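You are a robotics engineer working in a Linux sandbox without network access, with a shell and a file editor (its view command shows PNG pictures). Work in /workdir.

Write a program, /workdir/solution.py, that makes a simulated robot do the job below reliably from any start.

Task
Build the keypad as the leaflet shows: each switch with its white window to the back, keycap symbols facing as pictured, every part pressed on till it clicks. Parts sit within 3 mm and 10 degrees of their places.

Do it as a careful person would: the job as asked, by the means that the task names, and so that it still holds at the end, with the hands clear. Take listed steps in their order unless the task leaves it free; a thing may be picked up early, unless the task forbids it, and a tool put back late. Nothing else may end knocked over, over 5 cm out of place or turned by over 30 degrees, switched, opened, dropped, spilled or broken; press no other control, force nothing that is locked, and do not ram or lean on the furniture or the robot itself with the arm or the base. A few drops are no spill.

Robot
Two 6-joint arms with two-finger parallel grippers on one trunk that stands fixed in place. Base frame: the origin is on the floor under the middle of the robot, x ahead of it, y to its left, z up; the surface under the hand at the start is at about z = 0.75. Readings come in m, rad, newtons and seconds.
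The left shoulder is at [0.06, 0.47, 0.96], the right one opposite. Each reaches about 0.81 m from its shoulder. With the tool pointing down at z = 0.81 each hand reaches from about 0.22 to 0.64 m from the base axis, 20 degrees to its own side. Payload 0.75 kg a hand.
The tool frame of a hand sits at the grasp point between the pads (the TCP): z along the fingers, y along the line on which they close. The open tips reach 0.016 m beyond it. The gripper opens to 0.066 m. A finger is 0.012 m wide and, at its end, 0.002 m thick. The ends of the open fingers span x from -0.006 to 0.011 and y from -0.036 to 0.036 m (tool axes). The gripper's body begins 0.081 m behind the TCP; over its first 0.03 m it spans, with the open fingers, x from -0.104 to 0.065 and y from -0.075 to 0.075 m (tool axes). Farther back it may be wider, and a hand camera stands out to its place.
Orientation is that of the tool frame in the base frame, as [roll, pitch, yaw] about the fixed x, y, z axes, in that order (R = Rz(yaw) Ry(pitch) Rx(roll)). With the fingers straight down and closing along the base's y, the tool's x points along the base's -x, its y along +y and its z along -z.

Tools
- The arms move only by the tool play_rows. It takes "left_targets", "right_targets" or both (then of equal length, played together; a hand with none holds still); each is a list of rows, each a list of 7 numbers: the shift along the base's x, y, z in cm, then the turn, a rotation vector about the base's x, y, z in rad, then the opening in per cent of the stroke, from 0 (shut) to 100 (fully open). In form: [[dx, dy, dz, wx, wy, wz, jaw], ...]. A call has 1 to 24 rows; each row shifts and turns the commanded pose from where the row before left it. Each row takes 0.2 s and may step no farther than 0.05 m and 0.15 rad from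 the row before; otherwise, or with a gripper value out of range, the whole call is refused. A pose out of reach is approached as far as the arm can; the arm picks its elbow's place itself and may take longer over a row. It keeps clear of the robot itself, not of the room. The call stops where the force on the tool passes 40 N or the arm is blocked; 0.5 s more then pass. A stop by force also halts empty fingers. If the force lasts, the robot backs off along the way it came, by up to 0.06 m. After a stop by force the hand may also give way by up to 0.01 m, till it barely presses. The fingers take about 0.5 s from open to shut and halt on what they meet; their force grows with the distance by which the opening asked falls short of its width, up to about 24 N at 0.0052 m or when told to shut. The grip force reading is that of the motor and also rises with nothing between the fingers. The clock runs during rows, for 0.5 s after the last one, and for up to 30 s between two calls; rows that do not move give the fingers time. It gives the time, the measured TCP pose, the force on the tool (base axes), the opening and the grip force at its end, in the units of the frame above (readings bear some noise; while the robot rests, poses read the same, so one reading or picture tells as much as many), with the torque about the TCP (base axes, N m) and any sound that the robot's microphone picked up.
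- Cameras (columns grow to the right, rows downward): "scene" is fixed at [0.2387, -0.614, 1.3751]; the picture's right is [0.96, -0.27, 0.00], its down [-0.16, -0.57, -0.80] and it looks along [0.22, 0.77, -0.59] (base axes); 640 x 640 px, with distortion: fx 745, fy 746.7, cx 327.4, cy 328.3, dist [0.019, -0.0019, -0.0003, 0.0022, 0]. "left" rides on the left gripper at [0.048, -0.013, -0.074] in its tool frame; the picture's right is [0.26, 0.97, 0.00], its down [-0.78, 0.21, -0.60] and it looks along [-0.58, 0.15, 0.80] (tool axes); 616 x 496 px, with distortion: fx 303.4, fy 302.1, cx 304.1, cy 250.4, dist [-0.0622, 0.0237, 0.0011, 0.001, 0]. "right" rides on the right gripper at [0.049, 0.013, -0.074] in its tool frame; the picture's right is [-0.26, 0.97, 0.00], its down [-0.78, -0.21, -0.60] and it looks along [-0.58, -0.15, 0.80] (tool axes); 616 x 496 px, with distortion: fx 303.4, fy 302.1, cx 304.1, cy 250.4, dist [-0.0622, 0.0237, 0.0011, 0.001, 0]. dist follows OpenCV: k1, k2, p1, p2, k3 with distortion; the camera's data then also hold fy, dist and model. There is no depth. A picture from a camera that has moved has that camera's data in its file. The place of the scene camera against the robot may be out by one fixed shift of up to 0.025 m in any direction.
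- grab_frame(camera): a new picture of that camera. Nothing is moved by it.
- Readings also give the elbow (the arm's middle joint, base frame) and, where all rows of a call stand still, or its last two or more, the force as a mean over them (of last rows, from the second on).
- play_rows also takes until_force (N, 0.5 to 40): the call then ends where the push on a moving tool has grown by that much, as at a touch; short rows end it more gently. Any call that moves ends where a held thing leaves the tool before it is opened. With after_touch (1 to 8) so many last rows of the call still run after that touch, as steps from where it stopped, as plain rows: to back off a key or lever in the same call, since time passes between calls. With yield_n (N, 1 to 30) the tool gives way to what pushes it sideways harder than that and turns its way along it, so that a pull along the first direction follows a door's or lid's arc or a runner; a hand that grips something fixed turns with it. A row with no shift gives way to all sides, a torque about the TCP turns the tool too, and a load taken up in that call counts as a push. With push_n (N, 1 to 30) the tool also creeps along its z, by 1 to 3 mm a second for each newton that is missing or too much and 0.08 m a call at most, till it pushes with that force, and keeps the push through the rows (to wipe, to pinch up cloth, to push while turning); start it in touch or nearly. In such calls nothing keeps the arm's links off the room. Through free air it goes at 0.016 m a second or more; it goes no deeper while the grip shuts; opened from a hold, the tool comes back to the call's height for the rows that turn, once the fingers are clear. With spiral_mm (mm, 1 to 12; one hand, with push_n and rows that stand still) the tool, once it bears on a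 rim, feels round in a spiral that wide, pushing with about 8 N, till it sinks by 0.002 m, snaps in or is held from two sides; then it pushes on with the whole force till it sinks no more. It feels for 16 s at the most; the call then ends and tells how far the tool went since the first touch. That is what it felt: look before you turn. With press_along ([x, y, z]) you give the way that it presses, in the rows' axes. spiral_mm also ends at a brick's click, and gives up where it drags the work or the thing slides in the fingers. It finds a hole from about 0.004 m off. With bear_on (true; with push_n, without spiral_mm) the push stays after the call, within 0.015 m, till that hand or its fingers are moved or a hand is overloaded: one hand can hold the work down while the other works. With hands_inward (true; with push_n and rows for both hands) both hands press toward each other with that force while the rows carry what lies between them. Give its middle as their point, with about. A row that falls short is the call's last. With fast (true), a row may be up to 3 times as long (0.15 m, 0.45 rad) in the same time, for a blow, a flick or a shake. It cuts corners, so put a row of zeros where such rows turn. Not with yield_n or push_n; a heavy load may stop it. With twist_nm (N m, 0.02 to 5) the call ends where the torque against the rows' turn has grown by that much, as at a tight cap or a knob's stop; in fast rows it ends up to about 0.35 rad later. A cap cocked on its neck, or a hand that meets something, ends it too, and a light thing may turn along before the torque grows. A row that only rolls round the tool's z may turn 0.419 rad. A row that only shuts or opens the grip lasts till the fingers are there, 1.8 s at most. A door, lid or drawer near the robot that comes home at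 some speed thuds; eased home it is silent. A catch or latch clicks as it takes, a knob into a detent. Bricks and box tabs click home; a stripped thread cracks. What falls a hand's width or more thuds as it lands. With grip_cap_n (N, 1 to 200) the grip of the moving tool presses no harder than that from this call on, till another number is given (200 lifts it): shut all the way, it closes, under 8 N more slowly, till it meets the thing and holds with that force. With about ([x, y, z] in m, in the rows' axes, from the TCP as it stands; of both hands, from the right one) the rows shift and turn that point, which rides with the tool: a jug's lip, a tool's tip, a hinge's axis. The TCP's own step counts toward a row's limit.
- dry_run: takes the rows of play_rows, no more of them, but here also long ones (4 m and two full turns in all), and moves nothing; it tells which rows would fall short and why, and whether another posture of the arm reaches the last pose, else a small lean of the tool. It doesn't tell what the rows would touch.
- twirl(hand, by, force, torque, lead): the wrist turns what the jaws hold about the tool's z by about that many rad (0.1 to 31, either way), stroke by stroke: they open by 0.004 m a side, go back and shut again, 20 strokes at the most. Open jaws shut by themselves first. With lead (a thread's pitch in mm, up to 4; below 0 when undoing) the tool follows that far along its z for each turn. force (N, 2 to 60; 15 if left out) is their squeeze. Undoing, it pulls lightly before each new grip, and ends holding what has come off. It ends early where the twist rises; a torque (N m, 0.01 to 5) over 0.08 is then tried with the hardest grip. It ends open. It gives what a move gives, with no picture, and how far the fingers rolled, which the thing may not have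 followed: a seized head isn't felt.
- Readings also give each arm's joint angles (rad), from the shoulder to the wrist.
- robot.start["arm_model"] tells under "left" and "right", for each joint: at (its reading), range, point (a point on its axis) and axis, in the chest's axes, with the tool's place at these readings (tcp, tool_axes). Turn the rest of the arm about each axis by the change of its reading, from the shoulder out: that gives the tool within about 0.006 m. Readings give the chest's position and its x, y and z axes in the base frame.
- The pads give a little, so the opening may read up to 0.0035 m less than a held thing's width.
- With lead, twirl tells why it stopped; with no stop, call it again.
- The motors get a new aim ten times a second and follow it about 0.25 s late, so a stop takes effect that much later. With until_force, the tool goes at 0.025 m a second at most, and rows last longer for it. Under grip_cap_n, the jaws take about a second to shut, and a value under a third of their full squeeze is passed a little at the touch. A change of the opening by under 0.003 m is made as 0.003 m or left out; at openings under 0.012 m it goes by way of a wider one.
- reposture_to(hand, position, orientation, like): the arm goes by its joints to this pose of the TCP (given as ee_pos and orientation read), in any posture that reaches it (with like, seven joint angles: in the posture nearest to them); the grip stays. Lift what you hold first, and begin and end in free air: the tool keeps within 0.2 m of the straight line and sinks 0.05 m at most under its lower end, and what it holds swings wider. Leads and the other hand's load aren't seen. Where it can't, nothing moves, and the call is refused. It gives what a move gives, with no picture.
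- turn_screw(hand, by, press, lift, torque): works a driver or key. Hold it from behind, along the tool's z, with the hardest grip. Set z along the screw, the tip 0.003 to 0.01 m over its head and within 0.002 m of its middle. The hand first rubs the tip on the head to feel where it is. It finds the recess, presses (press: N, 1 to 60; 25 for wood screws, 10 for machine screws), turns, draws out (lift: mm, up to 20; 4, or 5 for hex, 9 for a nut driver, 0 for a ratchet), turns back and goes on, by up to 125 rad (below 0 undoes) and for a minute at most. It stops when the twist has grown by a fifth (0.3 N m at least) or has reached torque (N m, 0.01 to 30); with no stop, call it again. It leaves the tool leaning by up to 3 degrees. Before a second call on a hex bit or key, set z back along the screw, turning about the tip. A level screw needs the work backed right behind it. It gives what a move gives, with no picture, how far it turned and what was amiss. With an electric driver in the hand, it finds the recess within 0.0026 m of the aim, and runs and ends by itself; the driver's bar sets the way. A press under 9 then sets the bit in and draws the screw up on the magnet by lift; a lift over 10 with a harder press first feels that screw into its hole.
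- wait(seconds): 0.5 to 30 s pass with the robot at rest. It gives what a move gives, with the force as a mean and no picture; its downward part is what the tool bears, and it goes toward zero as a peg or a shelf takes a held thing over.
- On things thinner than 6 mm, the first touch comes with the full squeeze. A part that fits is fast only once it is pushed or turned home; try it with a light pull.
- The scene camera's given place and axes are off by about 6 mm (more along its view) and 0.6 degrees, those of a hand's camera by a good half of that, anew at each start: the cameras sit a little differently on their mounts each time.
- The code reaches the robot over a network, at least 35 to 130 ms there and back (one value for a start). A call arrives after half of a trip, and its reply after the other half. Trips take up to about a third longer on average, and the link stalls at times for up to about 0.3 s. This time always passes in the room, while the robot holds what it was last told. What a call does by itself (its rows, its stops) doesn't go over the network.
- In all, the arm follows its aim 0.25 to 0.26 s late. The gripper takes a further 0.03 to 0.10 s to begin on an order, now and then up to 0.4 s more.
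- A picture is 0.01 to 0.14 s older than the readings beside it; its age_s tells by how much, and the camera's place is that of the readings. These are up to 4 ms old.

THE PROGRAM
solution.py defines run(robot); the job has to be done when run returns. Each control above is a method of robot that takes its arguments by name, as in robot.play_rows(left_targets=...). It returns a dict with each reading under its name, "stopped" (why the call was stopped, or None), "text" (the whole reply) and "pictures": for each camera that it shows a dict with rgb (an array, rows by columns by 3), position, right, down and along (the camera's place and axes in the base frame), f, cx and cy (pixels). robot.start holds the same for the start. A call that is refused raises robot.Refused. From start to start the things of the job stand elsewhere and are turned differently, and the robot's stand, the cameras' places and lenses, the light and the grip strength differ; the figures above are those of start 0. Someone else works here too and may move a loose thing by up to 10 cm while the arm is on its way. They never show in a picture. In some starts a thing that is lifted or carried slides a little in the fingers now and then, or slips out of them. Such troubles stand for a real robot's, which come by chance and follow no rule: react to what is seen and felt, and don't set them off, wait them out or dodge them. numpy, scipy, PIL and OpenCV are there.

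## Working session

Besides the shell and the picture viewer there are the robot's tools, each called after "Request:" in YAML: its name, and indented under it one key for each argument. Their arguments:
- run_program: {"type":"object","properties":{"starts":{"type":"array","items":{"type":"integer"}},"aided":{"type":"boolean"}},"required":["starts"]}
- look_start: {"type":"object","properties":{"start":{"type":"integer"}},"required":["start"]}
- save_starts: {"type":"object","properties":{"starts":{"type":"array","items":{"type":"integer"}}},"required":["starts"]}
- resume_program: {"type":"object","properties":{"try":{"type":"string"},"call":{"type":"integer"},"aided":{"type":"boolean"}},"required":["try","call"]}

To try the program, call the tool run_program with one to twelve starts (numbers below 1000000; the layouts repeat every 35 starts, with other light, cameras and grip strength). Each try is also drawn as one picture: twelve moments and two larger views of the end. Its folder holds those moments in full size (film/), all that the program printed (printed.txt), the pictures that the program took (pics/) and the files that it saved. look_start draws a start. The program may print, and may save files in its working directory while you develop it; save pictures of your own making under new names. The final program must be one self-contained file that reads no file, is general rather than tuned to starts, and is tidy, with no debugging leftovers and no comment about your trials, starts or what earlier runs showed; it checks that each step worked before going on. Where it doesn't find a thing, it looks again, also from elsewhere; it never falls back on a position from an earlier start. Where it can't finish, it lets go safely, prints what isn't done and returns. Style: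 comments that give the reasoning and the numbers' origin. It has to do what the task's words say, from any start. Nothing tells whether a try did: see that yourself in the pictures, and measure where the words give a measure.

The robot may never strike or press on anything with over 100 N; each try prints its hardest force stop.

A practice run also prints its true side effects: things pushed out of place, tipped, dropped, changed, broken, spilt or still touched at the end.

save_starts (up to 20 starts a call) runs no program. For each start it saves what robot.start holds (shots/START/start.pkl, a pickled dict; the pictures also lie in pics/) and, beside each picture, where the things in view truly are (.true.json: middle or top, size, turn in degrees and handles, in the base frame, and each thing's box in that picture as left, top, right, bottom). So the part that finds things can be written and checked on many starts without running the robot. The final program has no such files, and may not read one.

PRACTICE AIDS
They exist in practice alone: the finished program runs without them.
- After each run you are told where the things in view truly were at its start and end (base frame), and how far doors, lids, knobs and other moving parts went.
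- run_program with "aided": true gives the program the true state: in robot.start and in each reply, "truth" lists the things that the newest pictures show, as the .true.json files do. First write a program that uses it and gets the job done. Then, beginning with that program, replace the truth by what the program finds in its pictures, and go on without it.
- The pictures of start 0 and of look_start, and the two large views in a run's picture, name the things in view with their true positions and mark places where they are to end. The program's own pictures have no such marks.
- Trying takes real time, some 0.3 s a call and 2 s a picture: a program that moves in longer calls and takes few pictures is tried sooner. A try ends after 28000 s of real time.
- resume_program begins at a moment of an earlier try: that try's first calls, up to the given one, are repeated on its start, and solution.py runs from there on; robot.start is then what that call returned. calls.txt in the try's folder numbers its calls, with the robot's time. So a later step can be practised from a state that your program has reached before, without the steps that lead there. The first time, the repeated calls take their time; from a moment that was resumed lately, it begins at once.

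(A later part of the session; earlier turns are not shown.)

```bash
cd /workdir && cat src/d_*.py src/e_*.py
```

```text
from c_shapes import *  #DEV
# ---------------------------------------------------------------- pictures

HIDDEN = 255


class View:
    """One picture, with the camera's lens and its place."""

    def __init__(self, picture):
        self.rgb = picture["rgb"]
        self.image = cv2.GaussianBlur(self.rgb.astype(np.float32), (0, 0), 0.6)
        self.size = np.array(self.rgb.shape[1::-1])
        self.focal = np.array([picture["f"], picture["fy"]])
        self.centre = np.array([picture["cx"], picture["cy"]])
        self.dist = np.array(picture["dist"], float)
        axes = np.array([picture["right"], picture["down"], picture["along"]]).T
        self.pose = Pose(picture["position"], Rotation.from_matrix(axes).as_matrix())
        self.covers = []
        self.grain = float(np.median(np.abs(self.rgb - self.image)) / np.median(self.image) * 100)

    def project(self, points):
        local = (np.asarray(points) - self.pose.p) @ self.pose.R
        x, y = np.moveaxis(local[..., :2] / np.maximum(local[..., 2:], 1e-3), -1, 0)
        k1, k2, p1, p2 = self.dist[:4]
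        # The lens formula holds only within the picture, where r2 stays under 2.5.
        r2 = np.minimum(x * x + y * y, 2.5)
        gain = 1 + r2 * (k1 + k2 * r2) + 2 * np.clip(p1 * y + p2 * x, -0.02, 0.02)
        return np.stack([x * gain + p2 * r2, y * gain + p1 * r2], -1) * self.focal + self.centre

    def rays(self, pixels):
        flat = ((np.asarray(pixels, float) - self.centre) / self.focal).reshape(-1, 1, 2)
        flat = cv2.undistortPoints(flat, np.eye(3), self.dist)[:, 0]
        rays = np.c_[flat, np.ones(len(flat))] @ self.pose.R.T
        return rays / np.linalg.norm(rays, axis=1, keepdims=True)

    def on_level(self, pixel, z):
        ray = self.rays(pixel)[0]
        return self.pose.p + ray * (z - self.pose.p[2]) / min(ray[2], -0.05)

    def beside(self, pixel, place):
        """The point that shows at pixel and lies nearest to place."""
        ray = self.rays(pixel)[0]
        return self.pose.p + ray * (ray @ (place - self.pose.p))

    def sample(self, pixels):
        pixels = pixels.astype(np.float32)
        return cv2.remap(self.image, pixels[..., 0], pixels[..., 1], cv2.INTER_CUBIC,
                         borderMode=cv2.BORDER_REPLICATE)

    def inside(self, pixels, margin=3):
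        return np.all((pixels >= margin) & (pixels < self.size - margin), -1)

    def shows(self, points):
        """Whether each point is in the picture and not behind a finger."""
        pixels = self.project(np.atleast_2d(points))
        hidden = [any(cv2.pointPolygonTest(cover, tuple(pixel), False) > 0 for cover in self.covers)
                  for pixel in pixels]
        return np.squeeze(self.inside(pixels) & ~np.array(hidden))


def paint(canvas, corners, value):
    cv2.fillPoly(canvas, [np.round(np.clip(corners, -2e4, 2e4) * 16).astype(np.int32)],
                 value, shift=4)


def draw(view, items, origin, size, zoom=1):
    """Surface labels of items, a list of (shape, pose), in a window of the view;
    also their looks, and the faces drawn as (item, face, label)."""
    canvas = np.zeros((size[1] * zoom, size[0] * zoom), np.uint8)
    looks, drawn = [NOTHING], []
    for n, (shape, pose) in enumerate(items):
        corners = (view.project(pose(shape.points)) - origin + 0.5) * zoom - 0.5
        for i in shape.facing(pose.inv()(view.pose.p)):
            label = shape.labels[i] + len(looks) - 1
            paint(canvas, corners[shape.faces[i]], label)
            drawn.append((n, i, label))
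        looks += shape.looks[1:]
    return canvas, np.array(looks), drawn


def window(view, items, margin):
    pixels = view.project(np.vstack([pose(shape.points) for shape, pose in items]))
    low = np.clip(pixels.min(0) - margin, 0, view.size - 2).astype(int)
    high = np.clip(pixels.max(0) + margin, low + 2, view.size).astype(int)
    return low, high - low


class Outline:
    """Points along the edges of items that the view should show, every 2 pixels."""

    def __init__(self, view, items, covers):
        origin, size = window(view, items, 6)
        zoom = 3 if size.max() < 200 else 2
        canvas, looks, drawn = draw(view, items, origin, size, zoom)
        for cover in covers:
            corners = (cover - origin + 0.5) * zoom - 0.5
            paint(canvas, corners, HIDDEN)
            cv2.polylines(canvas, [corners.astype(np.int32)], True, HIDDEN, 3 * zoom)
        first = np.cumsum([0] + [len(shape.points) for shape, _ in items])
        corners = np.vstack([pose(shape.points) for shape, pose in items])
        faces = [items[n][0].faces[i] + first[n] for n, i, _ in drawn]
        a, b = np.concatenate(faces), np.concatenate([np.roll(f, -1) for f in faces])
        label = np.repeat([d[2] for d in drawn], [len(f) for f in faces])
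        pixels = view.project(corners)
        count = np.clip(np.linalg.norm(pixels[a] - pixels[b], axis=1) / 2, 1, 200).astype(int)
        edge = np.repeat(np.arange(len(a)), count)
        share = (np.arange(len(edge)) - (np.cumsum(count) - count)[edge] + 0.5) / count[edge]
        along = (corners[b] - corners[a])[edge]
        points = corners[a][edge] + share[:, None] * along
        at = view.project(points)
        step = view.project(points + 0.01 * along) - at
        normals = step[:, ::-1] * [-1, 1] / np.maximum(np.hypot(*step.T), 1e-9)[:, None]

        def labels(offset):
            spot = ((at + offset * normals - origin + 0.5) * zoom).astype(int)
            spot = np.clip(spot, 0, size * zoom - 1)
            return canvas[spot[:, 1], spot[:, 0]]

        inner, outer = labels(-0.8), labels(0.8)
        keep = view.inside(at) & (inner == label[edge]) & (outer < inner)
        keep[keep] = TRUST[looks[inner[keep]]] * TRUST[looks[outer[keep]]] > 0
        self.points, self.normals, self.edge = points[keep], normals[keep], edge[keep]
        self.inner, self.outer = looks[inner[keep]], looks[outer[keep]]
        self.ends = (a[edge][keep], b[edge][keep], share[keep])  #DEV


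def edge_offsets(view, pixels, normals, edge, reach):
    """How far along its normal the likeliest edge lies from each pixel, and a
    weight from 0 to 1 for how clear that edge is."""
    steps = np.arange(-np.ceil(2 * reach) - 1.5, np.ceil(2 * reach) + 2, 0.5)
    profile = view.sample(pixels[:, None] + steps[None, :, None] * normals[:, None])
    slope = profile[:, 2:] - profile[:, :-2]
    # Grain averages out along an edge.
    total, count = slope.copy(), np.ones(len(edge))
    for k in (1, 2):
        same = edge[k:] == edge[:-k]
        total[k:] += slope[:-k] * same[:, None, None]
        total[:-k] += slope[k:] * same[:, None, None]
        count[k:] += same
        count[:-k] += same
    strength = np.linalg.norm(total, axis=2) / count[:, None]
    left, mid, right = strength[:, :-2], strength[:, 1:-1], strength[:, 2:]
    offset = steps[2:-2] + 0.25 * (left - right) / np.minimum(left - 2 * mid + right, -1e-6)
    floor = 1.5 + 3.0 / np.sqrt(count)
    clear = mid ** 2 / (mid ** 2 + floor[:, None] ** 2 * 2)
    merit = ((mid >= left) & (mid > right)) * clear * mid ** 0.5 \
        * np.exp(-0.5 * (steps[2:-2] / reach) ** 2)
    rows, best = np.arange(len(edge)), merit.argmax(1)
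    found = merit[rows, best] > 0
    return np.where(found, offset[rows, best], 0), clear[rows, best] * found


def slopes(view, points, normals, pivot):
    """Pixels moved along the normals per shift of the points and turn about pivot."""
    local = (points - view.pose.p) @ view.pose.R
    n = normals * view.focal / local[:, 2:]
    shift = np.c_[n, -(n * local[:, :2]).sum(1) / local[:, 2]] @ view.pose.R.T
    return np.c_[shift, np.cross(points - pivot, shift)]


def fit(view, parts, pose, spread, prior=None, reaches=(3, 2, 1.2, 0.8), covers=None,
        axes=np.eye(3)):
    """Move a rigid group, a list of (shape, pose in the group), onto the picture's
    edges. spread (m and rad, along and about axes) is how far it may lie from prior. Gives
    the pose and the share of its outline that was found."""
    prior = prior or pose
    both = np.kron(np.eye(2), axes)
    stiff = both / np.asarray(spread, float) ** 2 @ both.T
    score = 0.0
    for reach in reaches:
        line = Outline(view, [(shape, pose @ place) for shape, place in parts],
                       view.covers if covers is None else covers)
        if len(line.points) < 12:
            return pose, 0.0
        own = pose.inv()(line.points)
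        trust = np.minimum(TRUST[line.inner], TRUST[line.outer])
        for _ in range(2):
            pixels = view.project(pose(own))
            offset, clear = edge_offsets(view, pixels, line.normals, line.edge, reach)
            J = slopes(view, pose(own), line.normals, pose.p)
            step = np.zeros(6)
            for _ in range(4):
                miss = offset - J @ step
                # Neighbouring points err alike, so each counts as good to a pixel only.
                weight = trust * clear / (1 + (miss / (0.5 * reach)) ** 2) ** 2
                step = np.linalg.solve((J.T * weight) @ J + stiff,
                                       J.T @ (weight * offset) + stiff @ prior.minus(pose))
            pose = pose.moved(step[:3], step[3:])
        score = np.average(clear * np.exp(-0.5 * (miss / 0.6) ** 2), weights=trust)
    fit.last = (line, pixels + offset[:, None] * line.normals, weight, J, stiff)  #DEV
    return pose, float(score)


class Plan:
    """A square of a level plane as the view shows it, rows along x and columns along y."""

    def __init__(self, view, centre, half, cell):
        self.cell = cell
        self.corner = np.asarray(centre) - [half, half, 0]
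        steps = np.arange(int(2 * half / cell) + 1)
        self.points = self.place(np.stack(np.meshgrid(steps, steps, indexing="ij"), -1))
        pixels = view.project(self.points).astype(np.float32)
        free = np.ones(view.rgb.shape[:2], np.uint8)
        for cover in view.covers:
            paint(free, cover, 0)
        free = cv2.erode(free, np.ones((7, 7)), borderValue=0)
        ahead = (self.points - view.pose.p) @ view.pose.R[:, 2] > 0.02
        self.seen = ahead & (cv2.remap(free, pixels[..., 0], pixels[..., 1], cv2.INTER_NEAREST) > 0)
        blur = 0.35 * cell * view.focal[0] / (view.pose.p[2] - centre[2])
        self.image = cv2.remap(cv2.GaussianBlur(view.image, (0, 0), blur),
                               pixels[..., 0], pixels[..., 1], cv2.INTER_LINEAR)

    def place(self, cells):
        cells = np.asarray(cells)
        return self.corner + np.concatenate([cells, 0 * cells[..., :1]], -1) * self.cell


def slide(view, parts, pose, reach):
    """The group moved across the picture, by up to reach (m), to where its outline
    meets the most contrast."""
    line = Outline(view, [(shape, pose @ place) for shape, place in parts], view.covers)
    if len(line.points) < 12:
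        return pose
    distance = norm(pose.p - view.pose.p)
    span = min(reach * view.focal[0] / distance, 45)
    steps = np.arange(-int(span / 1.5), int(span / 1.5) + 1) * 1.5
    shifts = np.array(list(itertools.product(steps, steps)))
    some = slice(0, None, 1 + len(line.points) // 150)
    pixels, normals = view.project(line.points[some]) + shifts[:, None], line.normals[some]
    a, b = (np.log(view.sample(pixels + k * normals).clip(0) + 12) for k in (1.5, -1.5))
    trust = np.minimum(TRUST[line.inner], TRUST[line.outer])[some]
    contrast = np.tanh(np.linalg.norm(a - b, axis=2) / 0.4) @ trust
    best = shifts[(contrast * (1 - 0.1 * (shifts ** 2).sum(1) / span ** 2)).argmax()]
    return Pose(view.pose.p + view.rays(view.project(pose.p) + best)[0] * distance, pose.R)


def silhouette(view, shape, pose):
    return cv2.convexHull(view.project(pose(shape.points)).astype(np.float32))[:, 0]
from d_vision import *  #DEV
# ------------------------------------------------------- the camera's mount

# The hand's frame has the tool's axes, with its origin between the very ends of
# the fingers. A finger is a wedge; these are its corners at the end and 31 mm
# behind it (mm from the gripping face), fitted to pictures of both hands.
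FINGER_END = np.array([[5, 1.7, 0], [-5, 1.7, 0], [-5, 0, 0], [5, 0, 0]], float)
FINGER_BACK = np.array([[11.1, 15.4, -31], [-16, 15.4, -31], [-16, 3, -31], [11.1, 3, -31]])
TIPS_IN_TOOL = Pose([0.0025, 0, 0.016])


def finger_section(side, width, back):
    """The corners of the finger on that side (+1, -1), back mm behind its end."""
    corners = FINGER_END + (FINGER_BACK - FINGER_END) * back / 31 + [0, width / 2 / MM, 0]
    return (corners * [1, side, 1])[::side]


def finger_shapes(width):
    return [(Shape().block(finger_section(side, width, 31), finger_section(side, width, 0),
                           DARK, plain=True)
             .block(finger_section(side, width, 37), finger_section(side, width, 31),
                    VAGUE, plain=True), Pose()) for side in (1, -1)]


def finger_covers(view, hand, width):
    """The outlines of both fingers in the picture, run on to beyond its edge."""
    covers = []
    for side in (1, -1):
        corners = np.vstack([finger_section(side, width, back) for back in (0, 20, 40, 55)])
        pixels = view.project(hand(corners * MM))
        lowest = pixels[pixels[:, 1].argmax()]
        pixels = np.vstack([pixels, lowest + [side * 40, 300], lowest + [side * 900, 300]])
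        covers.append(cv2.convexHull(pixels.astype(np.float32))[:, 0])
    return covers


def find_fingers(view, hand, width):
    """Where the hand is against its camera, which sits up to a centimetre off on
    its mount: the shift with the most dark inside and light outside, then edges."""
    shapes = finger_shapes(width)
    line = Outline(view, [(shape, hand) for shape, _ in shapes], [])
    steps = np.arange(-13, 14) * MM
    shifts = np.array(list(itertools.product(steps, steps[4:-4], steps))) @ hand.R.T
    pixels = view.project(line.points[::3] + shifts[:, None])
    outside, inside = (np.log(view.sample(pixels + k * line.normals[::3]).mean(2).clip(0) + 10)
                       for k in (2.5, -2.5))
    contrast = np.clip(outside - inside, -0.3, 0.3).mean(1)
    fits = []
    for _ in range(5):
        best = shifts[contrast.argmax()]
        contrast[np.linalg.norm(shifts - best, axis=1) < 3.5 * MM] = -1
        fits.append(fit(view, shapes, hand.moved(best), [5 * MM] * 3 + [0.3 * DEG] * 3,
                        hand, (3, 1.5, 1), []))
    return max(fits, key=lambda result: result[1])
```

```bash
cd /workdir && cat src/f_*.py src/g_*.py
```

```text
from e_hand import *  #DEV
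# ------------------------------------------------------------------- parts

# The bare table top, once each camera's colour cast is taken out (see tints).
WOOD_HUE = 52
WOOD_RGB = np.array([101.3, 78.3, 60.4])


class Part:
    """A thing to be handled. width is what the jaws read on it; the seat is its
    place in the case's frame, and rim the height at which it first meets the case."""

    def __init__(self, name, kind, shape, width, seat=(0, 0, 0), rim=0.0, hue=None, pale=None):
        self.name, self.kind, self.shape = name, kind, shape
        self.width, self.seat, self.rim = width * MM, Pose(np.array(seat) * MM), rim * MM
        self.hue, self.pale = hue, pale
        self.top = shape.points[:, 2].max()
        self.sink = {"switch": 0.6, "cap": 0.9, "knob": 1.5, "case": 0}[kind] * MM
        # A fit is not believed under the first score, and is clear over the second.
        self.doubtful, self.clear = (0.4, 0.55) if kind == "case" else (0.9, 1.35)
        self.pose = None
        self.leads = []
        self.missed = []
        self.placed = self.clicked = False

    def floor(self, pose):
        return pose(self.shape.points)[:, 2].min()


def part_list():
    """The parts in the leaflet's order. hue (degrees) and pale (the weakest tint
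    that is still this colour) are in the terms of tints; glare weakens them."""
    switch = switch_shape()
    back = cap_shape([arrow(-4.8, 0, 3.5), arrow(0.2, 4.95, 3.5)], DARK)
    play = cap_shape([arrow(4.7, -3.5, 4.7)], WHITE)
    record = cap_shape([disc(6.7, 4.6, y=1.65, sides=16), ring(8.6, 2, 4.6, y=-3.9)], WHITE)
    return [Part("blue switch", "switch", switch, 14.4, (KEY_X[0], 0, 0.8), 5.6, 253, 0.07),
            Part("orange switch", "switch", switch, 14.4, (KEY_X[1], 0, 0.8), 5.6, 47, 0.17),
            Part("purple switch", "switch", switch, 14.4, (KEY_X[2], 0, 0.8), 5.6, 305, 0.09),
            Part("yellow cap", "cap", back, 17, (KEY_X[0], 0, 12), 14.7, 76, 0.17),
            Part("green cap", "cap", play, 17, (KEY_X[1], 0, 12), 14.7, 152, 0.12),
            Part("red cap", "cap", record, 17, (KEY_X[2], 0, 12), 14.7, 29, 0.17),
            Part("knob", "knob", knob_shape(), 21, (SHAFT_X, 0, 10), 20.3)]


def tints(image):
    """Hue (degrees), strength of tint and brightness of each pixel. The offsets
    calm the grain in dark places and take out the room's warm light."""
    r, g, b = np.moveaxis(np.maximum(image, 0), -1, 0)
    total = r + g + b + 24
    x, y = (r - g) / total - 0.01, (r + g - 2 * b) / total / np.sqrt(3) - 0.03
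    return np.degrees(np.arctan2(y, x)), np.hypot(x, y), total / 3 - 8


def ramp(value, middle, width):
    return np.clip(0.5 + (value - middle) / width, 0, 1)


def hue_gap(hue, other):
    return np.abs((hue - other + 180) % 360 - 180)


def wooden(image):
    """0 to 1 for each pixel: how much it has the colour of the table or the racks."""
    hue, tint, _ = tints(image)
    return ramp(tint, 0.06, 0.03) * ramp(-tint, -0.28, 0.04) * ramp(-hue_gap(hue, WOOD_HUE), -22, 8)


def colourless(hue, tint):
    warmth = tint * np.cos((hue - WOOD_HUE) * DEG)
    return ramp(-warmth, -0.04, 0.05) * ramp(-tint, -0.13, 0.04)


def colouring(part, image):
    """0 to 1 for each pixel: how much it has the part's colour."""
    hue, tint, _ = tints(image)
    if part.hue is None:
        return colourless(hue, tint)
    # Red, orange and yellow lie only some 23 degrees apart.
    limit = 12 if part.hue < 100 else 26
    # Wood and racks come in hues round 57, where it takes a stronger tint to stand out.
    pale = part.pale + 0.11 * np.exp(-(hue_gap(hue, 57) / 9) ** 2)
    return ramp(tint, pale, 0.08) * ramp(-hue_gap(hue, part.hue), -limit, 0.6 * limit)


def central_blob(mask, scale):
    """The mask's pieces round its middle, without specks and streaks; scale is in pixels a metre."""
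    solid = cv2.GaussianBlur(mask.astype(np.float32), (0, 0), 0.8 * MM * scale) > 0.6
    count, labels, stats, centres = cv2.connectedComponentsWithStats(solid.astype(np.uint8))
    if count == 1:
        return solid
    gaps = np.linalg.norm(centres - len(mask) / 2, axis=1) / scale
    main = 1 + np.argmax((stats[:, cv2.CC_STAT_AREA] * np.exp(-(gaps / 0.012) ** 2))[1:])
    own = np.linalg.norm(centres - centres[main], axis=1) / scale < 0.011
    own[0] = False
    return cv2.GaussianBlur(own[labels].astype(np.float32), (0, 0), 1.2 * MM * scale) > 0.04


class Patch:
    """The pixels round a part, each with its vote for and against every look."""

    def __init__(self, view, part, place, covers=None):
        self.view, self.part, self.place = view, part, place
        self.covers = view.covers if covers is None else covers
        self.scale = view.focal[0] / max((place - view.pose.p) @ view.pose.R[:, 2], 0.05)
        half = int(20 * MM * self.scale)
        self.origin = view.project(place).astype(int) - half
        self.size = np.array([2 * half + 1] * 2)
        pixels = self.origin + np.stack(np.meshgrid(*[np.arange(2 * half + 1)] * 2), -1)
        image = view.sample(pixels)
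        calm = cv2.GaussianBlur(image, (0, 0), 0.3 * MM * self.scale + 0.02 * view.grain)
        free = view.inside(pixels, 0).astype(np.uint8)
        for cover in self.covers:
            paint(free, cover - self.origin, 0)
        hue, tint, bright = tints(calm)
        self.body = colouring(part, calm) * free
        self.body *= central_blob(self.body, self.scale)
        self.area = max(self.body.sum(), 1e-6)
        self.centre = (self.body[..., None] * pixels).sum((0, 1)) / self.area
        sure = self.body > 0.5
        self.shows = sure.sum() > 30 * (MM * self.scale) ** 2
        lit = np.percentile(bright[sure], 75) + 1 if self.shows else 99
        white = ramp(bright / lit, 1.1, 0.4) * ramp(-tint, -0.16, 0.08)
        # Black plastic may glare, but stays without colour.
        dark = np.maximum(ramp(-bright / lit, -0.6, 0.3), colourless(hue, tint)) * (1 - self.body)
        shade = ramp(-bright / np.percentile(bright, 75), -0.65, 0.3)
        self.votes = np.zeros((len(TRUST),) + free.shape, np.float32)
        self.votes[BODY] = self.votes[TINTED] = (2 * self.body - 1) * free
        self.votes[WHITE] = (white - 1 + (1 - self.body) * (0.5 + 0.5 * white)) * free
        self.votes[DARK] = (0.9 * dark - 0.4 - 0.6 * self.body) * free
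        self.votes[RIBBED] = (0.7 * np.maximum(shade, self.body) - 0.35 + 0.4 * self.body) * free

    def looks(self, pose):
        labels, looks, _ = draw(self.view, [(self.part.shape, pose)], self.origin, self.size)
        return looks[labels]

    def agreement(self, looks):
        """About 1 where the drawn looks account for all of the colour seen."""
        return float(np.take_along_axis(self.votes, looks[None], 0).sum() / max(self.area, 20))

    def centred(self, R):
        """The part with these axes, laid over the colour."""
        pose = Pose(self.view.beside(self.centre, self.place), R)
        looks = self.looks(pose)
        moments = cv2.moments(((looks == BODY) | (looks == TINTED)).astype(np.uint8))
        drawn = np.array([moments["m10"], moments["m01"]]) / max(moments["m00"], 1)
        shift = np.round(self.centre - self.origin - drawn).astype(int)
        pose.p = self.view.beside(self.view.project(pose.p) + shift, self.place)
        return self.agreement(np.roll(looks, shift[::-1], (0, 1))), pose

    def refine(self, start, spread, axes=np.eye(3), prior=None):
        """A score, about 1.6 for a true fit, and the pose laid on the edges."""
        pose, edges = fit(self.view, [(self.part.shape, Pose())], start, spread, prior,
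                          (max(3, 1.4 * MM * self.scale), 2.2, 1.5, 1, 0.8), self.covers, axes)
        return self.agreement(self.looks(pose)) + edges, pose

    def settle(self, start, looseness):
        return self.refine(start, [6 * MM] * 3 + [looseness, looseness, 20 * DEG])

    def search(self, attitudes, count, looseness):
        ranked = sorted((self.centred(R) for R in attitudes), key=lambda c: -c[0])
        starts = []
        for _, pose in ranked:
            if len(starts) < count and all(norm(pose.minus(s)[3:]) > 25 * DEG for s in starts):
                starts.append(pose)
        return best(self.settle(start, looseness) for start in starts)


def best(results):
    return max(results, key=lambda result: result[0], default=(0.0, None))


def leaning(part, tilts):
    """Axes, some 20 degrees apart, of a part that leans any way by one of these tilts."""
    for tilt in np.array(tilts) * DEG:
        count = max(1, int(round(16 * np.sin(tilt))))
        for way in np.arange(count) * 2 * np.pi / count:
            lean = rot(tilt * np.array([np.cos(way), np.sin(way), 0]))
            for spin in np.arange(0, 1 if part.kind == "knob" else 360, 15) * DEG:
                yield lean @ rot_z(spin)


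def tipped(part, tilts):
    """Axes of a part that has tipped over one of its edges by one of these tilts."""
    spins = [0] if part.kind == "knob" else [0, 90, 180, 270]
    for way, tilt, spin in itertools.product(range(0, 360, 15), tilts, spins):
        yield rot_z(way * DEG) @ rot_x(tilt * DEG) @ rot_z(spin * DEG)


def recognise(view, part, place):
    """The score and pose of the part, if its colour shows near place. Most parts
    stand upright, so another attitude has to fit clearly better."""
    patch = Patch(view, part, place)
    for _ in range(2):
        if not patch.shows:
            return 0.0, None
        patch = Patch(view, part, view.on_level(patch.centre, place[2]))
    # A switch may also rest on its pin or its stem and one edge.
    rests = {"switch": [29, 98, 150], "cap": [103], "knob": [90]}[part.kind]
    results = [patch.search(leaning(part, [0]), 4, 1.5 * DEG),
               patch.search(leaning(part, [180]), 2, 1.5 * DEG),
               patch.search(tipped(part, rests), 5, 4 * DEG),
               patch.search(leaning(part, [25, 45]), 4, 10 * DEG)]
    recognise.last = results  #DEV
    doubts = [0, 0.04, 0.08, 0.1 if results[3][1].tilt > 12 * DEG else 9]
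    return results[np.argmax([score - doubt for (score, _), doubt in zip(results, doubts)])]


def follow(view, part):
    """The score and pose of a part near its last pose, with each side tried as its back."""
    last = part.pose
    patch = Patch(view, part, last.p)
    if not patch.shows:
        return 0.0, None
    patch = Patch(view, part, view.beside(patch.centre, last.p))
    axis, R, looseness = last.R[:, 2], last.R, 6 * DEG
    if abs(axis[2]) > np.cos(10 * DEG):
        R, looseness = rot(swing(axis, np.sign(axis[2]) * UP)) @ R, 1.5 * DEG
    spins = [0] if part.kind == "knob" else np.arange(4) * np.pi / 2
    return best([patch.search([R @ rot_z(spin) for spin in spins], 4, looseness),
                 patch.settle(Pose(last.p, R), looseness)])


def in_hand(view, part, last, sign):
    """The score and pose of a held part. The pads fix it across; along them it may
    have slid or pitched. Only the finger on the camera's side hides any of it."""
    near = [view.covers[1 if sign > 0 else 0]]
    patch = Patch(view, part, view.hand(last.p), near)
    square = pointing(np.round(Pose(R=DOWN @ last.R).yaw / np.pi) * np.pi).T
    pitch = rotvec(last.R @ square.T)[1]

    def lying(x, z, pitch):
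        return view.hand @ Pose([x, 0, z], rot_y(pitch) @ square)

    spread = [2 * MM, 0.4 * MM, 1.0 * MM, 1.5 * DEG, 2.5 * DEG, 1.2 * DEG]
    result = patch.refine(lying(last.p[0], last.p[2], 0.7 * pitch), spread, view.hand.R)
    if result[0] < 1.45:
        starts = [lying(last.p[0] + x * MM, last.p[2] + z * MM, pitch * DEG) for x, z, pitch
                  in itertools.product((-4, -2, 0, 2, 4), (-2, 0, 2), (-24, -12, 0, 12, 24))]
        starts.sort(key=lambda pose: -patch.agreement(patch.looks(pose)))
        other = best(patch.refine(start, spread, view.hand.R) for start in starts[:4])
        if other[0] > result[0] + 0.1:
            return other
    return result


def at_seat(view, part, case):
    """The score of the part, if it shows in or on its seat, and its pose against that seat."""
    seat = case @ part.seat
    patch = Patch(view, part, seat.p)
    if not patch.shows:
        return 0.0, Pose()
    spins = [0] if part.kind == "knob" else np.arange(4) * np.pi / 2
    spread = [1.5 * MM] * 2 + [3 * MM] + [5 * DEG] * 3
    score, pose = best(patch.refine(seat @ Pose(rise * MM * UP, rot_z(spin)), spread)
                       for spin in spins for rise in (0, 3))
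    return score, seat.inv() @ pose
from f_parts import *  #DEV
from b_arm import *  #DEV
# ---------------------------------------------------- an arm with its camera


class Hand(Arm):
    """An arm that is told where its fingertips should truly be.

    The hand leans up to 7 degrees from its reading. That lean stays nearly the
    same when seen from the shoulder, so it is learnt once and turned with the arm."""

    def __init__(self, robot, side):
        super().__init__(robot, side)
        self.lean, self.rise = np.zeros(3), 0.0
        self.camera_in_tool = self.read.inv() @ View(robot.start["pictures"][side]).pose
        self.camera = TIPS_IN_TOOL.inv() @ self.camera_in_tool
        self.gains, self.frames = np.ones(3), 1
        self.calibrated = False
        self.held, self.held_at = None, None

    def heading(self, place):
        return rot_z(np.arctan2(*(place - self.shoulder)[1::-1]))

    def span(self, place):
        return np.linalg.norm((place - self.shoulder)[..., :2], axis=-1)

    def truly(self, read):
        return read.moved(self.rise * UP, self.heading(read.p) @ self.lean) @ TIPS_IN_TOOL

    def as_read(self, pose):
        tool = pose @ TIPS_IN_TOOL.inv()
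        return tool.moved(-self.rise * UP, -self.heading(tool.p) @ self.lean)

    @property
    def pose(self):
        return self.truly(self.read)

    def room(self, pose):
        return self.slack(self.joints(self.as_read(pose)))

    def way(self, poses):
        """The postures by which go() passes through poses."""
        stops = [self.q] + [self.joints(self.as_read(pose)) for pose in poses]
        return [q for a, b in zip(stops, stops[1:]) for q in self.route(a, b, 0.03)]

    def go(self, *poses, **how):
        self.move(*[self.as_read(pose) for pose in poses], **how)

    def joint_step(self, shift, yaw=0.0):
        """The change of posture for a move of a few millimetres. The waist and elbow
        stick and then jump, so they rest; the wrist aims the tips, at 0.3 degrees a mm."""
        joints, rows = [1, 3, 4, 5], [0, 1, 2, 5]
        here = self.truly(self.forward(self.q))
        J = np.array([self.truly(self.forward(self.q + 1e-4 * np.eye(6)[j])).minus(here)
                      for j in joints]).T / 1e-4
        step = np.zeros(6)
        step[joints] = np.linalg.solve(J[rows], np.r_[shift, yaw])
        return step

    def nudge(self, pose, **how):
        miss = pose.minus(self.pose)
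        self.move(self.forward(self.q + self.joint_step(miss[:3], miss[5])), **how)

    def reach(self, pose, within=0.6 * MM, height=1.0 * MM):
        """Repeat short moves till the fingertips are near their place. They come
        from above, since the shoulder jumps by millimetres when it turns back."""
        for _ in range(6):
            miss = pose.minus(self.pose)
            if norm(miss[:2]) > 5 * MM or norm(miss[3:5]) > 2.5 * DEG:
                self.go(pose.moved(min(max(-miss[2], 0), 3 * MM) * UP), stride=0.006)
            elif abs(miss[2]) > height:
                self.nudge(pose.moved(0.5 * height * UP), stride=0.004)
            elif norm(miss[:2]) > within or abs(miss[5]) > 1.5 * DEG:
                self.nudge(pose.moved(-miss[2] * UP), stride=0.004)
            else:
                break

    def place_view(self, view):
        view.hand = self.truly(view.read)
        view.pose = view.hand @ self.camera
        view.covers = finger_covers(view, view.hand, view.width)
        if view.load:
            view.covers.append(silhouette(view, view.load[0], view.hand @ view.load[1]))
        return view

    def look(self, frames=1):
        """A picture; the mean of several frames has less grain."""
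        replies = [self.robot.grab_frame(camera=self.side) for _ in range(frames)]
        pictures = [reply["pictures"][self.side] for reply in replies]
        rgb = np.mean([picture["rgb"] for picture in pictures], 0) * self.gains
        view = View(dict(pictures[-1], rgb=rgb))
        view.read, view.width = view.pose @ self.camera_in_tool.inv(), self.width
        view.load = self.held and (self.held.shape, self.held_at)
        self.read, self.q = view.read, self.joints(view.read)
        self.place_view(view)
        if hasattr(self, "saw"): self.saw(self, view, pictures[-1], replies[-1].get("truth"))  #DEV
        return view

    def calibrate(self, views):
        """Learn the camera's mount, colour cast and grain from views of the table. In
        the mean of pictures from several places only the fingers stay sharp."""
        blend = copy.copy(views[0])
        blend.image = np.mean([view.image for view in views], 0)
        hand, score = find_fingers(blend, blend.hand, blend.width)
        self.finger_score = score  #DEV
        self.camera = hand.inv() @ blend.pose
        spots = np.array(list(itertools.product(np.arange(0.28, 0.5, 0.01),
                                                np.arange(-0.1, 0.25, 0.01), [TABLE])))
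        wood = np.vstack([view.sample(view.project(spots)[None])[0][view.shows(spots)]
                          for view in map(self.place_view, views)]) + 1
        self.gains = WOOD_RGB / np.median(wood / wood.mean(1, keepdims=True), 0) / WOOD_RGB.mean()
        for view in views:
            view.image *= self.gains
        self.frames = int(np.clip(np.median([view.grain for view in views]) / 0.55, 1, 3))
        self.calibrated = True

    def level(self, view, case):
        """Learn the lean and height error from the case, which lies level on the table."""
        before = view.pose.inv() @ case
        self.lean = self.lean + self.heading(view.read.p).T @ swing(case.R[:, 2], UP)
        self.rise += TABLE + CASE_HEIGHT - (self.place_view(view).pose @ before).p[2]
        return self.place_view(view).pose @ before
```

```bash
cd /workdir && cat src/h_*.py src/i_*.py
```

```text
from f_parts import *  #DEV
# --------------------------------------------------------------- the table

# The map covers all that the arms reach, in cells of 2 mm.
MAP_CENTRE, MAP_HALF, CELL = np.array([0.42, 0.03, TABLE]), 0.46, 2 * MM


def distance_from(mask):
    return cv2.distanceTransform((~mask).astype(np.uint8), cv2.DIST_L2, 5) * CELL


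class Table:
    """Where the wooden top is, what stands round it, and where it is bare."""

    def __init__(self, views):
        plans = [self.plan(view) for view in views]
        self.points = plans[0].points
        x = self.points[..., 0]
        # What stands hides wood in some views but never shows it in a wrong place.
        wood = np.any([plan.seen & (wooden(plan.image) > 0.5) for plan in plans], 0)
        wood = distance_from(distance_from(~wood) > 7 * MM) < 8 * MM
        _, labels, stats, _ = cv2.connectedComponentsWithStats(wood.astype(np.uint8))
        top = labels == 1 + stats[1:, cv2.CC_STAT_AREA].argmax()
        # Closing over 4 cm takes in whatever lies on the top or at its edge.
        outside = np.pad((distance_from(top) > 0.04)[1:-1, 1:-1], 1, constant_values=True)
        self.top = distance_from(outside) > 0.04
        ends = np.where(self.top, x, 0).max(0)[np.abs(self.points[0, :, 1] - 0.05) < 0.15]
        self.leaflet = np.percentile(ends, 30)
        # The leaflet leans back by 15 degrees. Its neighbours on the bench stand up
        # to 0.11 high, and from 0.2 in front of it.
        beyond = np.minimum(distance_from(self.top) / np.tan(15 * DEG), 0.28)
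        self.around = np.where(x > self.leaflet, beyond,
                               np.minimum(beyond, 0.11) * (x > self.leaflet - 0.2))
        self.bare = np.zeros_like(self.top)
        for plan in plans:
            self.note(plan)

    @staticmethod
    def plan(view):
        plan = Plan(view, MAP_CENTRE, MAP_HALF, CELL)
        offset = plan.points - view.pose.p
        plan.seen &= np.hypot(offset[..., 0], offset[..., 1]) < -1.4 * offset[..., 2]
        plan.image = cv2.GaussianBlur(plan.image, (0, 0), 1.3)
        return plan

    def note(self, plan):
        """Bare is what looks like wood and has no edge but the thin streaks of its grain."""
        shade = np.log(plan.image + 12)
        slope = np.hypot(cv2.Sobel(shade, -1, 1, 0), cv2.Sobel(shade, -1, 0, 1)).max(2) / 8
        seen = distance_from(~plan.seen) > 3 * CELL
        # The racks are of a yellower wood, with a hue of 60 against the table's 52.
        rack = tints(cv2.GaussianBlur(plan.image, (0, 0), 2))[0] > 56.5
        marked = ((wooden(plan.image) < 0.5) | (slope > 0.04) | rack).astype(np.float32)
        self.bare[seen] = (self.top & (cv2.GaussianBlur(marked, (0, 0), 2) < 0.45))[seen]
        self.room = distance_from(~self.bare)
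        # Things on the top are under 0.026 high; 0.008 is a margin.
        self.height = self.around + np.where(self.room > 0.01, 0.008, 0.026)

    def at(self, layer, points):
        cells = np.round((np.asarray(points)[..., :2] - self.points[0, 0, :2]) / CELL).astype(int)
        cells = np.clip(cells, 0, len(layer) - 1)
        return layer[cells[..., 0], cells[..., 1]]


def sightings(view, part, table):
    """Blobs of the part's colour and size on the wooden top, as (merit, place)."""
    image = cv2.GaussianBlur(view.image, (0, 0), 0.8)
    free = np.ones(image.shape[:2], np.uint8)
    for cover in view.covers:
        paint(free, cover, 0)
    free = cv2.erode(free, np.ones((5, 5)))
    mask = cv2.morphologyEx((colouring(part, image) > 0.5) * free, cv2.MORPH_CLOSE, np.ones((3, 3)))
    wood, found = wooden(image), []
    for contour in cv2.findContours(mask, cv2.RETR_EXTERNAL, cv2.CHAIN_APPROX_SIMPLE)[0]:
        centre, sides, _ = cv2.minAreaRect(contour)
        place = view.on_level(centre, TABLE + 0.012)
        if min(sides) < 3 or not table.at(table.top, place):
            continue
        pixel = ((place - view.pose.p) @ view.pose.R[:, 2]) / view.focal[0]
        misfit = np.log((np.array(sides) + 1) * pixel / (part.width + MM))
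        around = view.project(place + disc(50, -8, sides=24) * MM)
        around = around[view.inside(around)].astype(int)[:, ::-1]
        shown = free[tuple(around.T)]
        merit = (np.exp(-0.5 * misfit @ misfit / 0.3 ** 2)
                 * (wood[tuple(around.T)] @ shown + 1) / (shown.sum() + 2))
        if merit > 0.05:
            found.append((merit, place))
    return found


def leads(views, part, table):
    """Places where the part may be, the likeliest first. A drawing on the leaflet
    lands on another place of the table from every view, so it finds no support."""
    found = [sightings(view, part, table) for view in views]
    ranked = []
    for _, place in itertools.chain(*found):
        near = [max([merit for merit, other in some if norm(other - place) < 0.018], default=0)
                for some in found]
        ranked.append((sum(near) / (1 + sum(view.shows(place) for view in views)), place))
    chosen = []
    for merit, place in sorted(ranked, key=lambda lead: -lead[0]):
        if all(norm(place - other) > 0.02 for other in chosen):
            chosen.append(place)
    leads.last = sorted([m for m, p in ranked if any(p is c for c in chosen)])[::-1]  #DEV
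    return chosen[:3]


def case_sightings(view, centre, half, count):
    """Level poses at which the edges in the picture run like the case's outline and
    its three holes. Directions are taken twice over, so that their sign drops out."""
    cell = 1.5 * MM
    plan = Plan(view, np.r_[centre[:2], TABLE + CASE_HEIGHT], half, cell)
    shade = np.log(plan.image + 12)
    gx, gy = cv2.Sobel(shade, -1, 0, 1) / 8, cv2.Sobel(shade, -1, 1, 0) / 8
    xx, yy, xy = (gx * gx).sum(2), (gy * gy).sum(2), (gx * gy).sum(2)
    cos, sin = (cv2.GaussianBlur(f / (xx + yy + 0.05 ** 2) * plan.seen, (0, 0), 1.3)
                for f in (xx - yy, 2 * xy))
    marks = []
    for corners, weight in [(ring(119, 53, 0), 1)] + [(ring(15, 15, 0, x=x), 2.5) for x in KEY_X]:
        for a, b in zip(corners, np.roll(corners, 1, 0)):
            sign = 1 if a[0] == b[0] else -1
            marks += [(x, y, weight * sign) for x, y, _ in np.linspace(a, b, int(norm(a - b)))]
    marks, match = np.array(marks), []
    for yaw in np.arange(0, 360, 5) * DEG:
        cells = np.round(marks[:, :2] @ rot_z(yaw)[:2, :2].T * MM / cell).astype(int) + 46
        kernel = np.zeros((93, 93), np.float32)
        np.add.at(kernel, tuple(cells.T), marks[:, 2] / np.abs(marks[:, 2]).sum())
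        field = (cos * np.cos(2 * yaw) + sin * np.sin(2 * yaw)).astype(np.float32)
        match.append(cv2.filter2D(field, -1, kernel, borderType=cv2.BORDER_CONSTANT))
    match, found = np.array(match), []
    for _ in range(count):
        k, i, j = np.unravel_index(match.argmax(), match.shape)
        found.append(Pose(plan.place([i, j]), rot_z(k * 5 * DEG)))
        match[np.arange(k - 3, k + 4) % 72, max(i - 6, 0):i + 7, max(j - 6, 0):j + 7] = -1
    return found


def metal_share(view, case):
    """How much of the case's top is in view, and how much of that is not wood."""
    rim = case(np.vstack([np.linspace([-52, y, 0], [52, y, 0], 12) for y in (-19, 19)]) * MM)
    shown = view.shows(rim)
    metal = 1 - wooden(view.sample(view.project(rim)[None])[0])
    return shown.mean(), (metal @ shown + 0.5) / (shown.sum() + 1)


def find_case(view, group, centre, half):
    """The score and pose of the case, with the parts in it, within half of centre.
    A rack has edges much like it, but is of wood."""
    results = []
    for start in case_sightings(view, centre, half + 0.065, 4):
        pose, edges = fit(view, group, start, [0.015] * 3 + [4 * DEG] * 3,
                          reaches=(6, 4, 3, 2, 1.2, 0.8))
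        shown, metal = metal_share(view, pose)
        results.append((edges * min(1, 0.4 + shown) * min(1, 0.4 + metal), pose))
    return best(results)


def follow_case(view, group, last):
    """The score and pose of the case, within some millimetres of where it was."""
    start = last if last.tilt > 4 * DEG else Pose(last.p, rot_z(last.yaw))
    pose, edges = max((fit(view, group, pose, [5 * MM] * 3 + [2 * DEG] * 3, None, (4, 3, 2, 1.2, 0.8))
                       for pose in (start, slide(view, group, start, 13 * MM))), key=lambda r: r[1])
    return edges * min(1, 0.5 + metal_share(view, pose)[1]), pose


def case_leads(views, group, table):
    found = [find_case(view, group, view.on_level(view.centre - [0, 110], TABLE), 0.17)
             for view in views]
    chosen = []
    case_leads.last = found  #DEV
    for score, pose in sorted(found, key=lambda result: -result[0]):
        if table.at(table.top, pose.p) and all(norm(pose.p - other) > 0.04 for other in chosen):
            chosen.append(np.r_[pose.p[:2], TABLE + CASE_HEIGHT])
    return chosen[:3]
from g_robot import *  #DEV
from h_table import *  #DEV
# ---------------------------------------------------------------- planning

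# Corners of the hand behind its fingers (mm): the fingers' rail, the housing on one
# side, the camera on the other, and the wrist.
HULL = MM * np.vstack([ring(70, 150, -90), ring(70, 150, -127), ring(70, 75, -90),
                       ring(50, 56, -97, x=-81), ring(50, 56, -150, x=-81),
                       ring(28, 66, -90, x=49), ring(70, 70, -216)])
# Balls on the hand (centre and radius, mm) that the robot holds off a crosswise edge of
# its own body at this x and z; fitted to what dry_run tells.
BALLS = MM * np.array([[0, 0, -195, 101], [8, -6, -44, 125], [-109, 0, -137, 80],
                       [-5, 58, -65, 97], [-5, -58, -65, 97]])
BODY_EDGE = (0.1, 0.817)
# Between these distances from its shoulder an arm holds a position to a millimetre.
STEADY = (0.38, 0.51)
# Leans at which the hand's body still clears a bare table.
LEANS = np.array([-35, -27, -15, 0, 15, 27, 35, 42, 50]) * DEG
# How far beyond a thing's origin the fingertips go. On a switch they take the flange:
# higher up it squirts out, lower down they meet the case before it is in.
DEPTH = {"switch": 2.2 * MM, "cap": 1.5 * MM, "knob": 2.5 * MM, "case": 13 * MM}


class Trouble(Exception):
    """A step did not come out as it should."""


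def lifted(pose, height):
    return pose.moved(max(TABLE + height - pose.p[2], 0) * UP)


def backed(pose, distance):
    return pose.moved(-distance * pose.R[:, 2])


class Planner:
    """Chooses poses and ways for the hands. Costs are in units of one small risk."""

    def __init__(self):
        self.table = self.case = self.builder = None
        self.loose, self.shunned = [], []

    def case_height(self, points):
        """The height over the table, at these points, of the case with all on it."""
        if self.case.pose is None:
            return np.zeros(len(points))
        x, y, _ = np.abs(self.case.pose.inv()(points)).T
        return np.select([(x < 0.052) & (y < 0.014), (x < 0.063) & (y < 0.03)], [0.042, 0.024])

    def risk(self, hand, pose, slack=None):
        """The cost of a pose: for the body in things, and joints near their ends."""
        slack = hand.room(pose) if slack is None else slack
        points = pose(HULL)
        height = 0.026
        if self.table is not None:
            height = np.maximum(self.table.at(self.table.height, points), self.case_height(points))
        sunk = (TABLE + height - points[:, 2]).max()
        gaps = (pose(BALLS[:, :3])[:, ::2] - BODY_EDGE).clip(0)
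        trunk = (BALLS[:, 3] + 0.006 - np.hypot(*gaps.T)).max()
        return (max(sunk, 0) / 0.005 + max(trunk, 0) / 0.005 + 5 * max(0.12 - slack, 0)
                + 100 * (slack < 0))

    def way(self, hand, goal):
        """Poses that lead to goal: up, across and down, drawn back from the leaflet
        and stood upright where the straight way would brush something."""
        def clear_of_all(pose):
            place = np.r_[min(pose.p[0], 0.36), pose.p[1], max(pose.p[2], TABLE + 0.14)]
            place[:2] += (hand.shoulder - place)[:2] * max(1 - 0.46 / hand.span(place), 0)
            return Pose(place, rot(swing(pose.R[:, 2], -UP)) @ pose.R)

        def cost(way):
            postures = hand.way(way)
            return 0.01 * len(postures) + max(
                self.risk(hand, hand.truly(hand.forward(q)), hand.slack(q) + 0.04) for q in postures)

        height = 0.065 if norm(goal.minus(hand.pose)[:2]) > 0.02 else 0.0
        first, last = lifted(hand.pose, height), lifted(goal, height)
        detours = [[], [clear_of_all(first)], [clear_of_all(last)],
                   [clear_of_all(first), clear_of_all(last)]]
        return min(([first, *detour, last, goal] for detour in detours), key=cost)

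    def vantage(self, hand, place, distance, anew):
        """The cost and pose for looking at place from about that distance; if anew, from
        another side than now. The line of sight passes between the fingertips, or over
        what they hold."""
        options = []
        for yaw, lean, extra in itertools.product(np.arange(-180, 180, 20) * DEG,
                                                  np.array([-12, 0, 15, 30]) * DEG,
                                                  (0, 0.05, 0.1, 0.2)):
            R = pointing(yaw, lean)
            ray = R @ [-0.15 if hand.held else -0.4, 0.1 * hand.sign, 0.92]
            pose = Pose(place - ray / norm(ray) * (distance + extra) - R @ hand.camera.p, R)
            options.append((self.risk(hand, pose) + 25 * extra + 2 * lean ** 2
                            + (-0.4 if anew else 0.1) * norm(pose.minus(hand.pose)[3:]), pose))
        return min(options, key=lambda option: option[0])

    @staticmethod
    def hold(thing, R):
        """The fingertips' pose on the thing; their lower corner stays off its floor."""
        # A part on its side is taller, and its distance is judged less well.
        depth = DEPTH[thing.kind] + 3 * MM * (abs(thing.pose.R[2, 2]) < 0.5)
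        place = thing.pose.p + depth * R[:, 2]
        place[2] = max(place[2], thing.floor(thing.pose) + 1.5 * MM + 5 * MM * abs(R[2, 0]))
        return Pose(place, R)

    def grasp_risk(self, hand, thing, pose):
        """Also counts the fingers on a neighbour, and lines on which a grasp has failed."""
        section = [finger_section(side, thing.width + 10 * MM, back)
                   for side in (1, -1) for back in (0, 15)]
        points = pose(np.vstack(section) * MM)
        crowded = sum(np.linalg.norm(points - other.pose.p, axis=1).min() < 0.014
                      for other in self.loose if other is not thing and other.pose is not None)
        if thing is not self.case:
            crowded += np.any(TABLE + self.case_height(points) > points[:, 2] + 3 * MM)
        alike = np.array([line @ pose.R[:, 1] for line in thing.missed])
        return self.risk(hand, pose) + 3 * crowded + (alike ** 8 * (2 + 0.5 * alike)).sum()

    def final_grasp(self, part):
        """Tool axes with which the builder can take the part straight to its seat, or
        None. The fingers close from front to back, where the neighbours leave room."""
        hand = self.builder
        if part.pose.tilt > 45 * DEG:
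            return None
        axes = part.pose.R if part.pose.tilt > 10 * DEG else rot_z(part.pose.yaw)
        turns = np.arange(0, 360, 30 if part.kind == "knob" else 180) * DEG
        poses = [self.hold(part, axes @ pointing(turn)) for turn in turns]
        # A nearly straight arm finds the depth of the grasp too coarsely.
        costs = [self.grasp_risk(hand, part, pose) + 9 * (hand.joints(pose)[2] < 0.85) for pose in poses]
        choice = np.argmin([cost + 0.1 * abs(hand.joints(pose)[5]) + 2 * abs(pose.R[2, 1])
                            for cost, pose in zip(costs, poses)])
        return poses[choice].R if costs[choice] < 3 else None

    def bench_cost(self, hand, case):
        """What speaks against hand building on the case there, with either grasp."""
        seats = case(np.array([[KEY_X[0] * MM, 0, 0], [SHAFT_X * MM, 0, 0]]))
        span = hand.span(seats)
        return (max(self.risk(hand, Pose(seat, pointing(case.yaw + turn)))
                    for seat in seats for turn in (0, np.pi))
                + max(span.max() - STEADY[1], STEADY[0] - span.min(), 0) / 0.015)

    def spots(self, thing):
        """Bare places for the thing in the builder's steady reach, as (cost, pose)."""
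        table, hand = self.table, self.builder
        points = table.points[::5, ::5][table.room[::5, ::5] > 0.02]
        span = hand.span(points)
        cost = (np.maximum(span - STEADY[1] + 0.01, STEADY[0] - span).clip(0) / 0.02
                + (points[:, 0] - table.leaflet + 0.14).clip(0) / 0.01
                + (0.255 - points[:, 0]).clip(0) / 0.01
                + sum(4 * (np.linalg.norm(points - place, axis=1) < 0.06) for place in self.shunned))
        gap = np.linalg.norm((points - self.case.pose.p)[:, :2], axis=1)
        if thing is self.case:
            outline = np.vstack([ring(120, 54, 0), ring(60, 54, 0), ring(0, 74, 0), ring(120, 0, 0),
                                 ring(60, 0, 0), ring(0, 30, 0)]) * MM
            yaws = np.arange(0, 180, 15) * DEG
            room = np.array([table.at(table.room, points[:, None] + outline @ rot_z(yaw).T).min(1)
                             for yaw in yaws])
            cost = cost + gap + (0.025 - room).clip(0) / 0.01 + 50 * (room < 0.008)
        else:
            yaws = [0.0]
            cost = (cost + gap + (0.045 - table.at(table.room, points)).clip(0) / 0.008
                    + (0.11 - gap).clip(0) / 0.01)[None]
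        chosen = []
        for k, i in zip(*np.unravel_index(np.argsort(cost, axis=None)[:4000], cost.shape)):
            if len(chosen) < 24 and cost[k, i] < 50 and all(
                    norm(points[i] - pose.p) + 0.04 * abs(np.sin(yaws[k] - pose.yaw)) > 0.03
                    for _, pose in chosen):
                chosen.append((cost[k, i], Pose(points[i], rot_z(yaws[k]))))
        if thing is self.case:
            chosen = [(cost + self.bench_cost(hand, pose.moved(CASE_HEIGHT * UP)), pose)
                      for cost, pose in chosen]
        return chosen

    def berth(self, hand, thing, spots, lean):
        """The cost, place and tool axes for setting the thing down with that lean. One
        that lies on its head has to be taken once more there, leaning the other way."""
        leans = [lean, (-27 if lean > 0 else 35) * DEG] if thing.pose.tilt > 125 * DEG else [lean]
        options = [(np.inf, None, None)]
        for cost, spot in sorted(spots, key=lambda option: option[0]):
            if cost < min(option[0] for option in options):
                turns = np.arange(0, 360, 180 if thing is self.case else 30) * DEG
                for turn in turns:
                    poses = [Pose(spot.p + 0.006 * UP, pointing(spot.yaw + turn, each)) for each in leans]
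                    options.append((cost + max(self.risk(hand, pose) for pose in poses)
                                    + 0.05 * abs(hand.joints(poses[0])[5]), spot.p, poses[0].R))
        return min(options, key=lambda option: option[0])

    @staticmethod
    def tilt_cost(thing, tilt):
        """A cap or knob that is set down askew falls upright; a switch may stay leaning.
        Of a thing that lies on its head, one turn can only bring it on to its side."""
        allowed = {"case": 3, "switch": 15, "cap": 35, "knob": 30}[thing.kind] * DEG
        return min((tilt / allowed) ** 2, 4 + 4 * tilt)

    def ferry(self, hands, thing):
        """The cheapest way to take the thing to a bare place and stand it upright, as
        (cost, hand, tool axes for taking it, place, tool axes there)."""
        spots, pose = self.spots(thing), thing.pose
        faces = pose.R[:, 1:2] if thing is self.case else pose.R[:, :2]
        square = [np.arctan2(face[1], face[0]) + k * np.pi / 2 for face in faces.T for k in (1, -1)]
        askew = [0] if thing is self.case else [0, -15, 15, -30, 30, 45]
        options = []
        for hand in hands:
            berths = {lean: self.berth(hand, thing, spots, lean) for lean in LEANS}
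            for yaw, off, lean in itertools.product(square, np.array(askew) * DEG, LEANS):
                R = pointing(yaw + off, lean)
                if thing.kind == "knob":
                    skew = np.arcsin(abs(pose.R[:, 2] @ R[:, 1]))
                else:
                    skew = np.arccos(min(np.abs(R[:, 1] @ faces).max(), 1))
                cost = (self.grasp_risk(hand, thing, self.hold(thing, R)) + (skew / 0.35) ** 2
                        + lean ** 2 + 0.3 * (hand is not self.builder))
                for berth_cost, place, final in berths.values():
                    if place is not None:
                        tilt = Pose(R=final @ R.T @ pose.R).tilt
                        options.append((cost + berth_cost + self.tilt_cost(thing, tilt),
                                        hand, R, place, final))
        return min(options, key=lambda option: option[0], default=(np.inf,) * 5)
```

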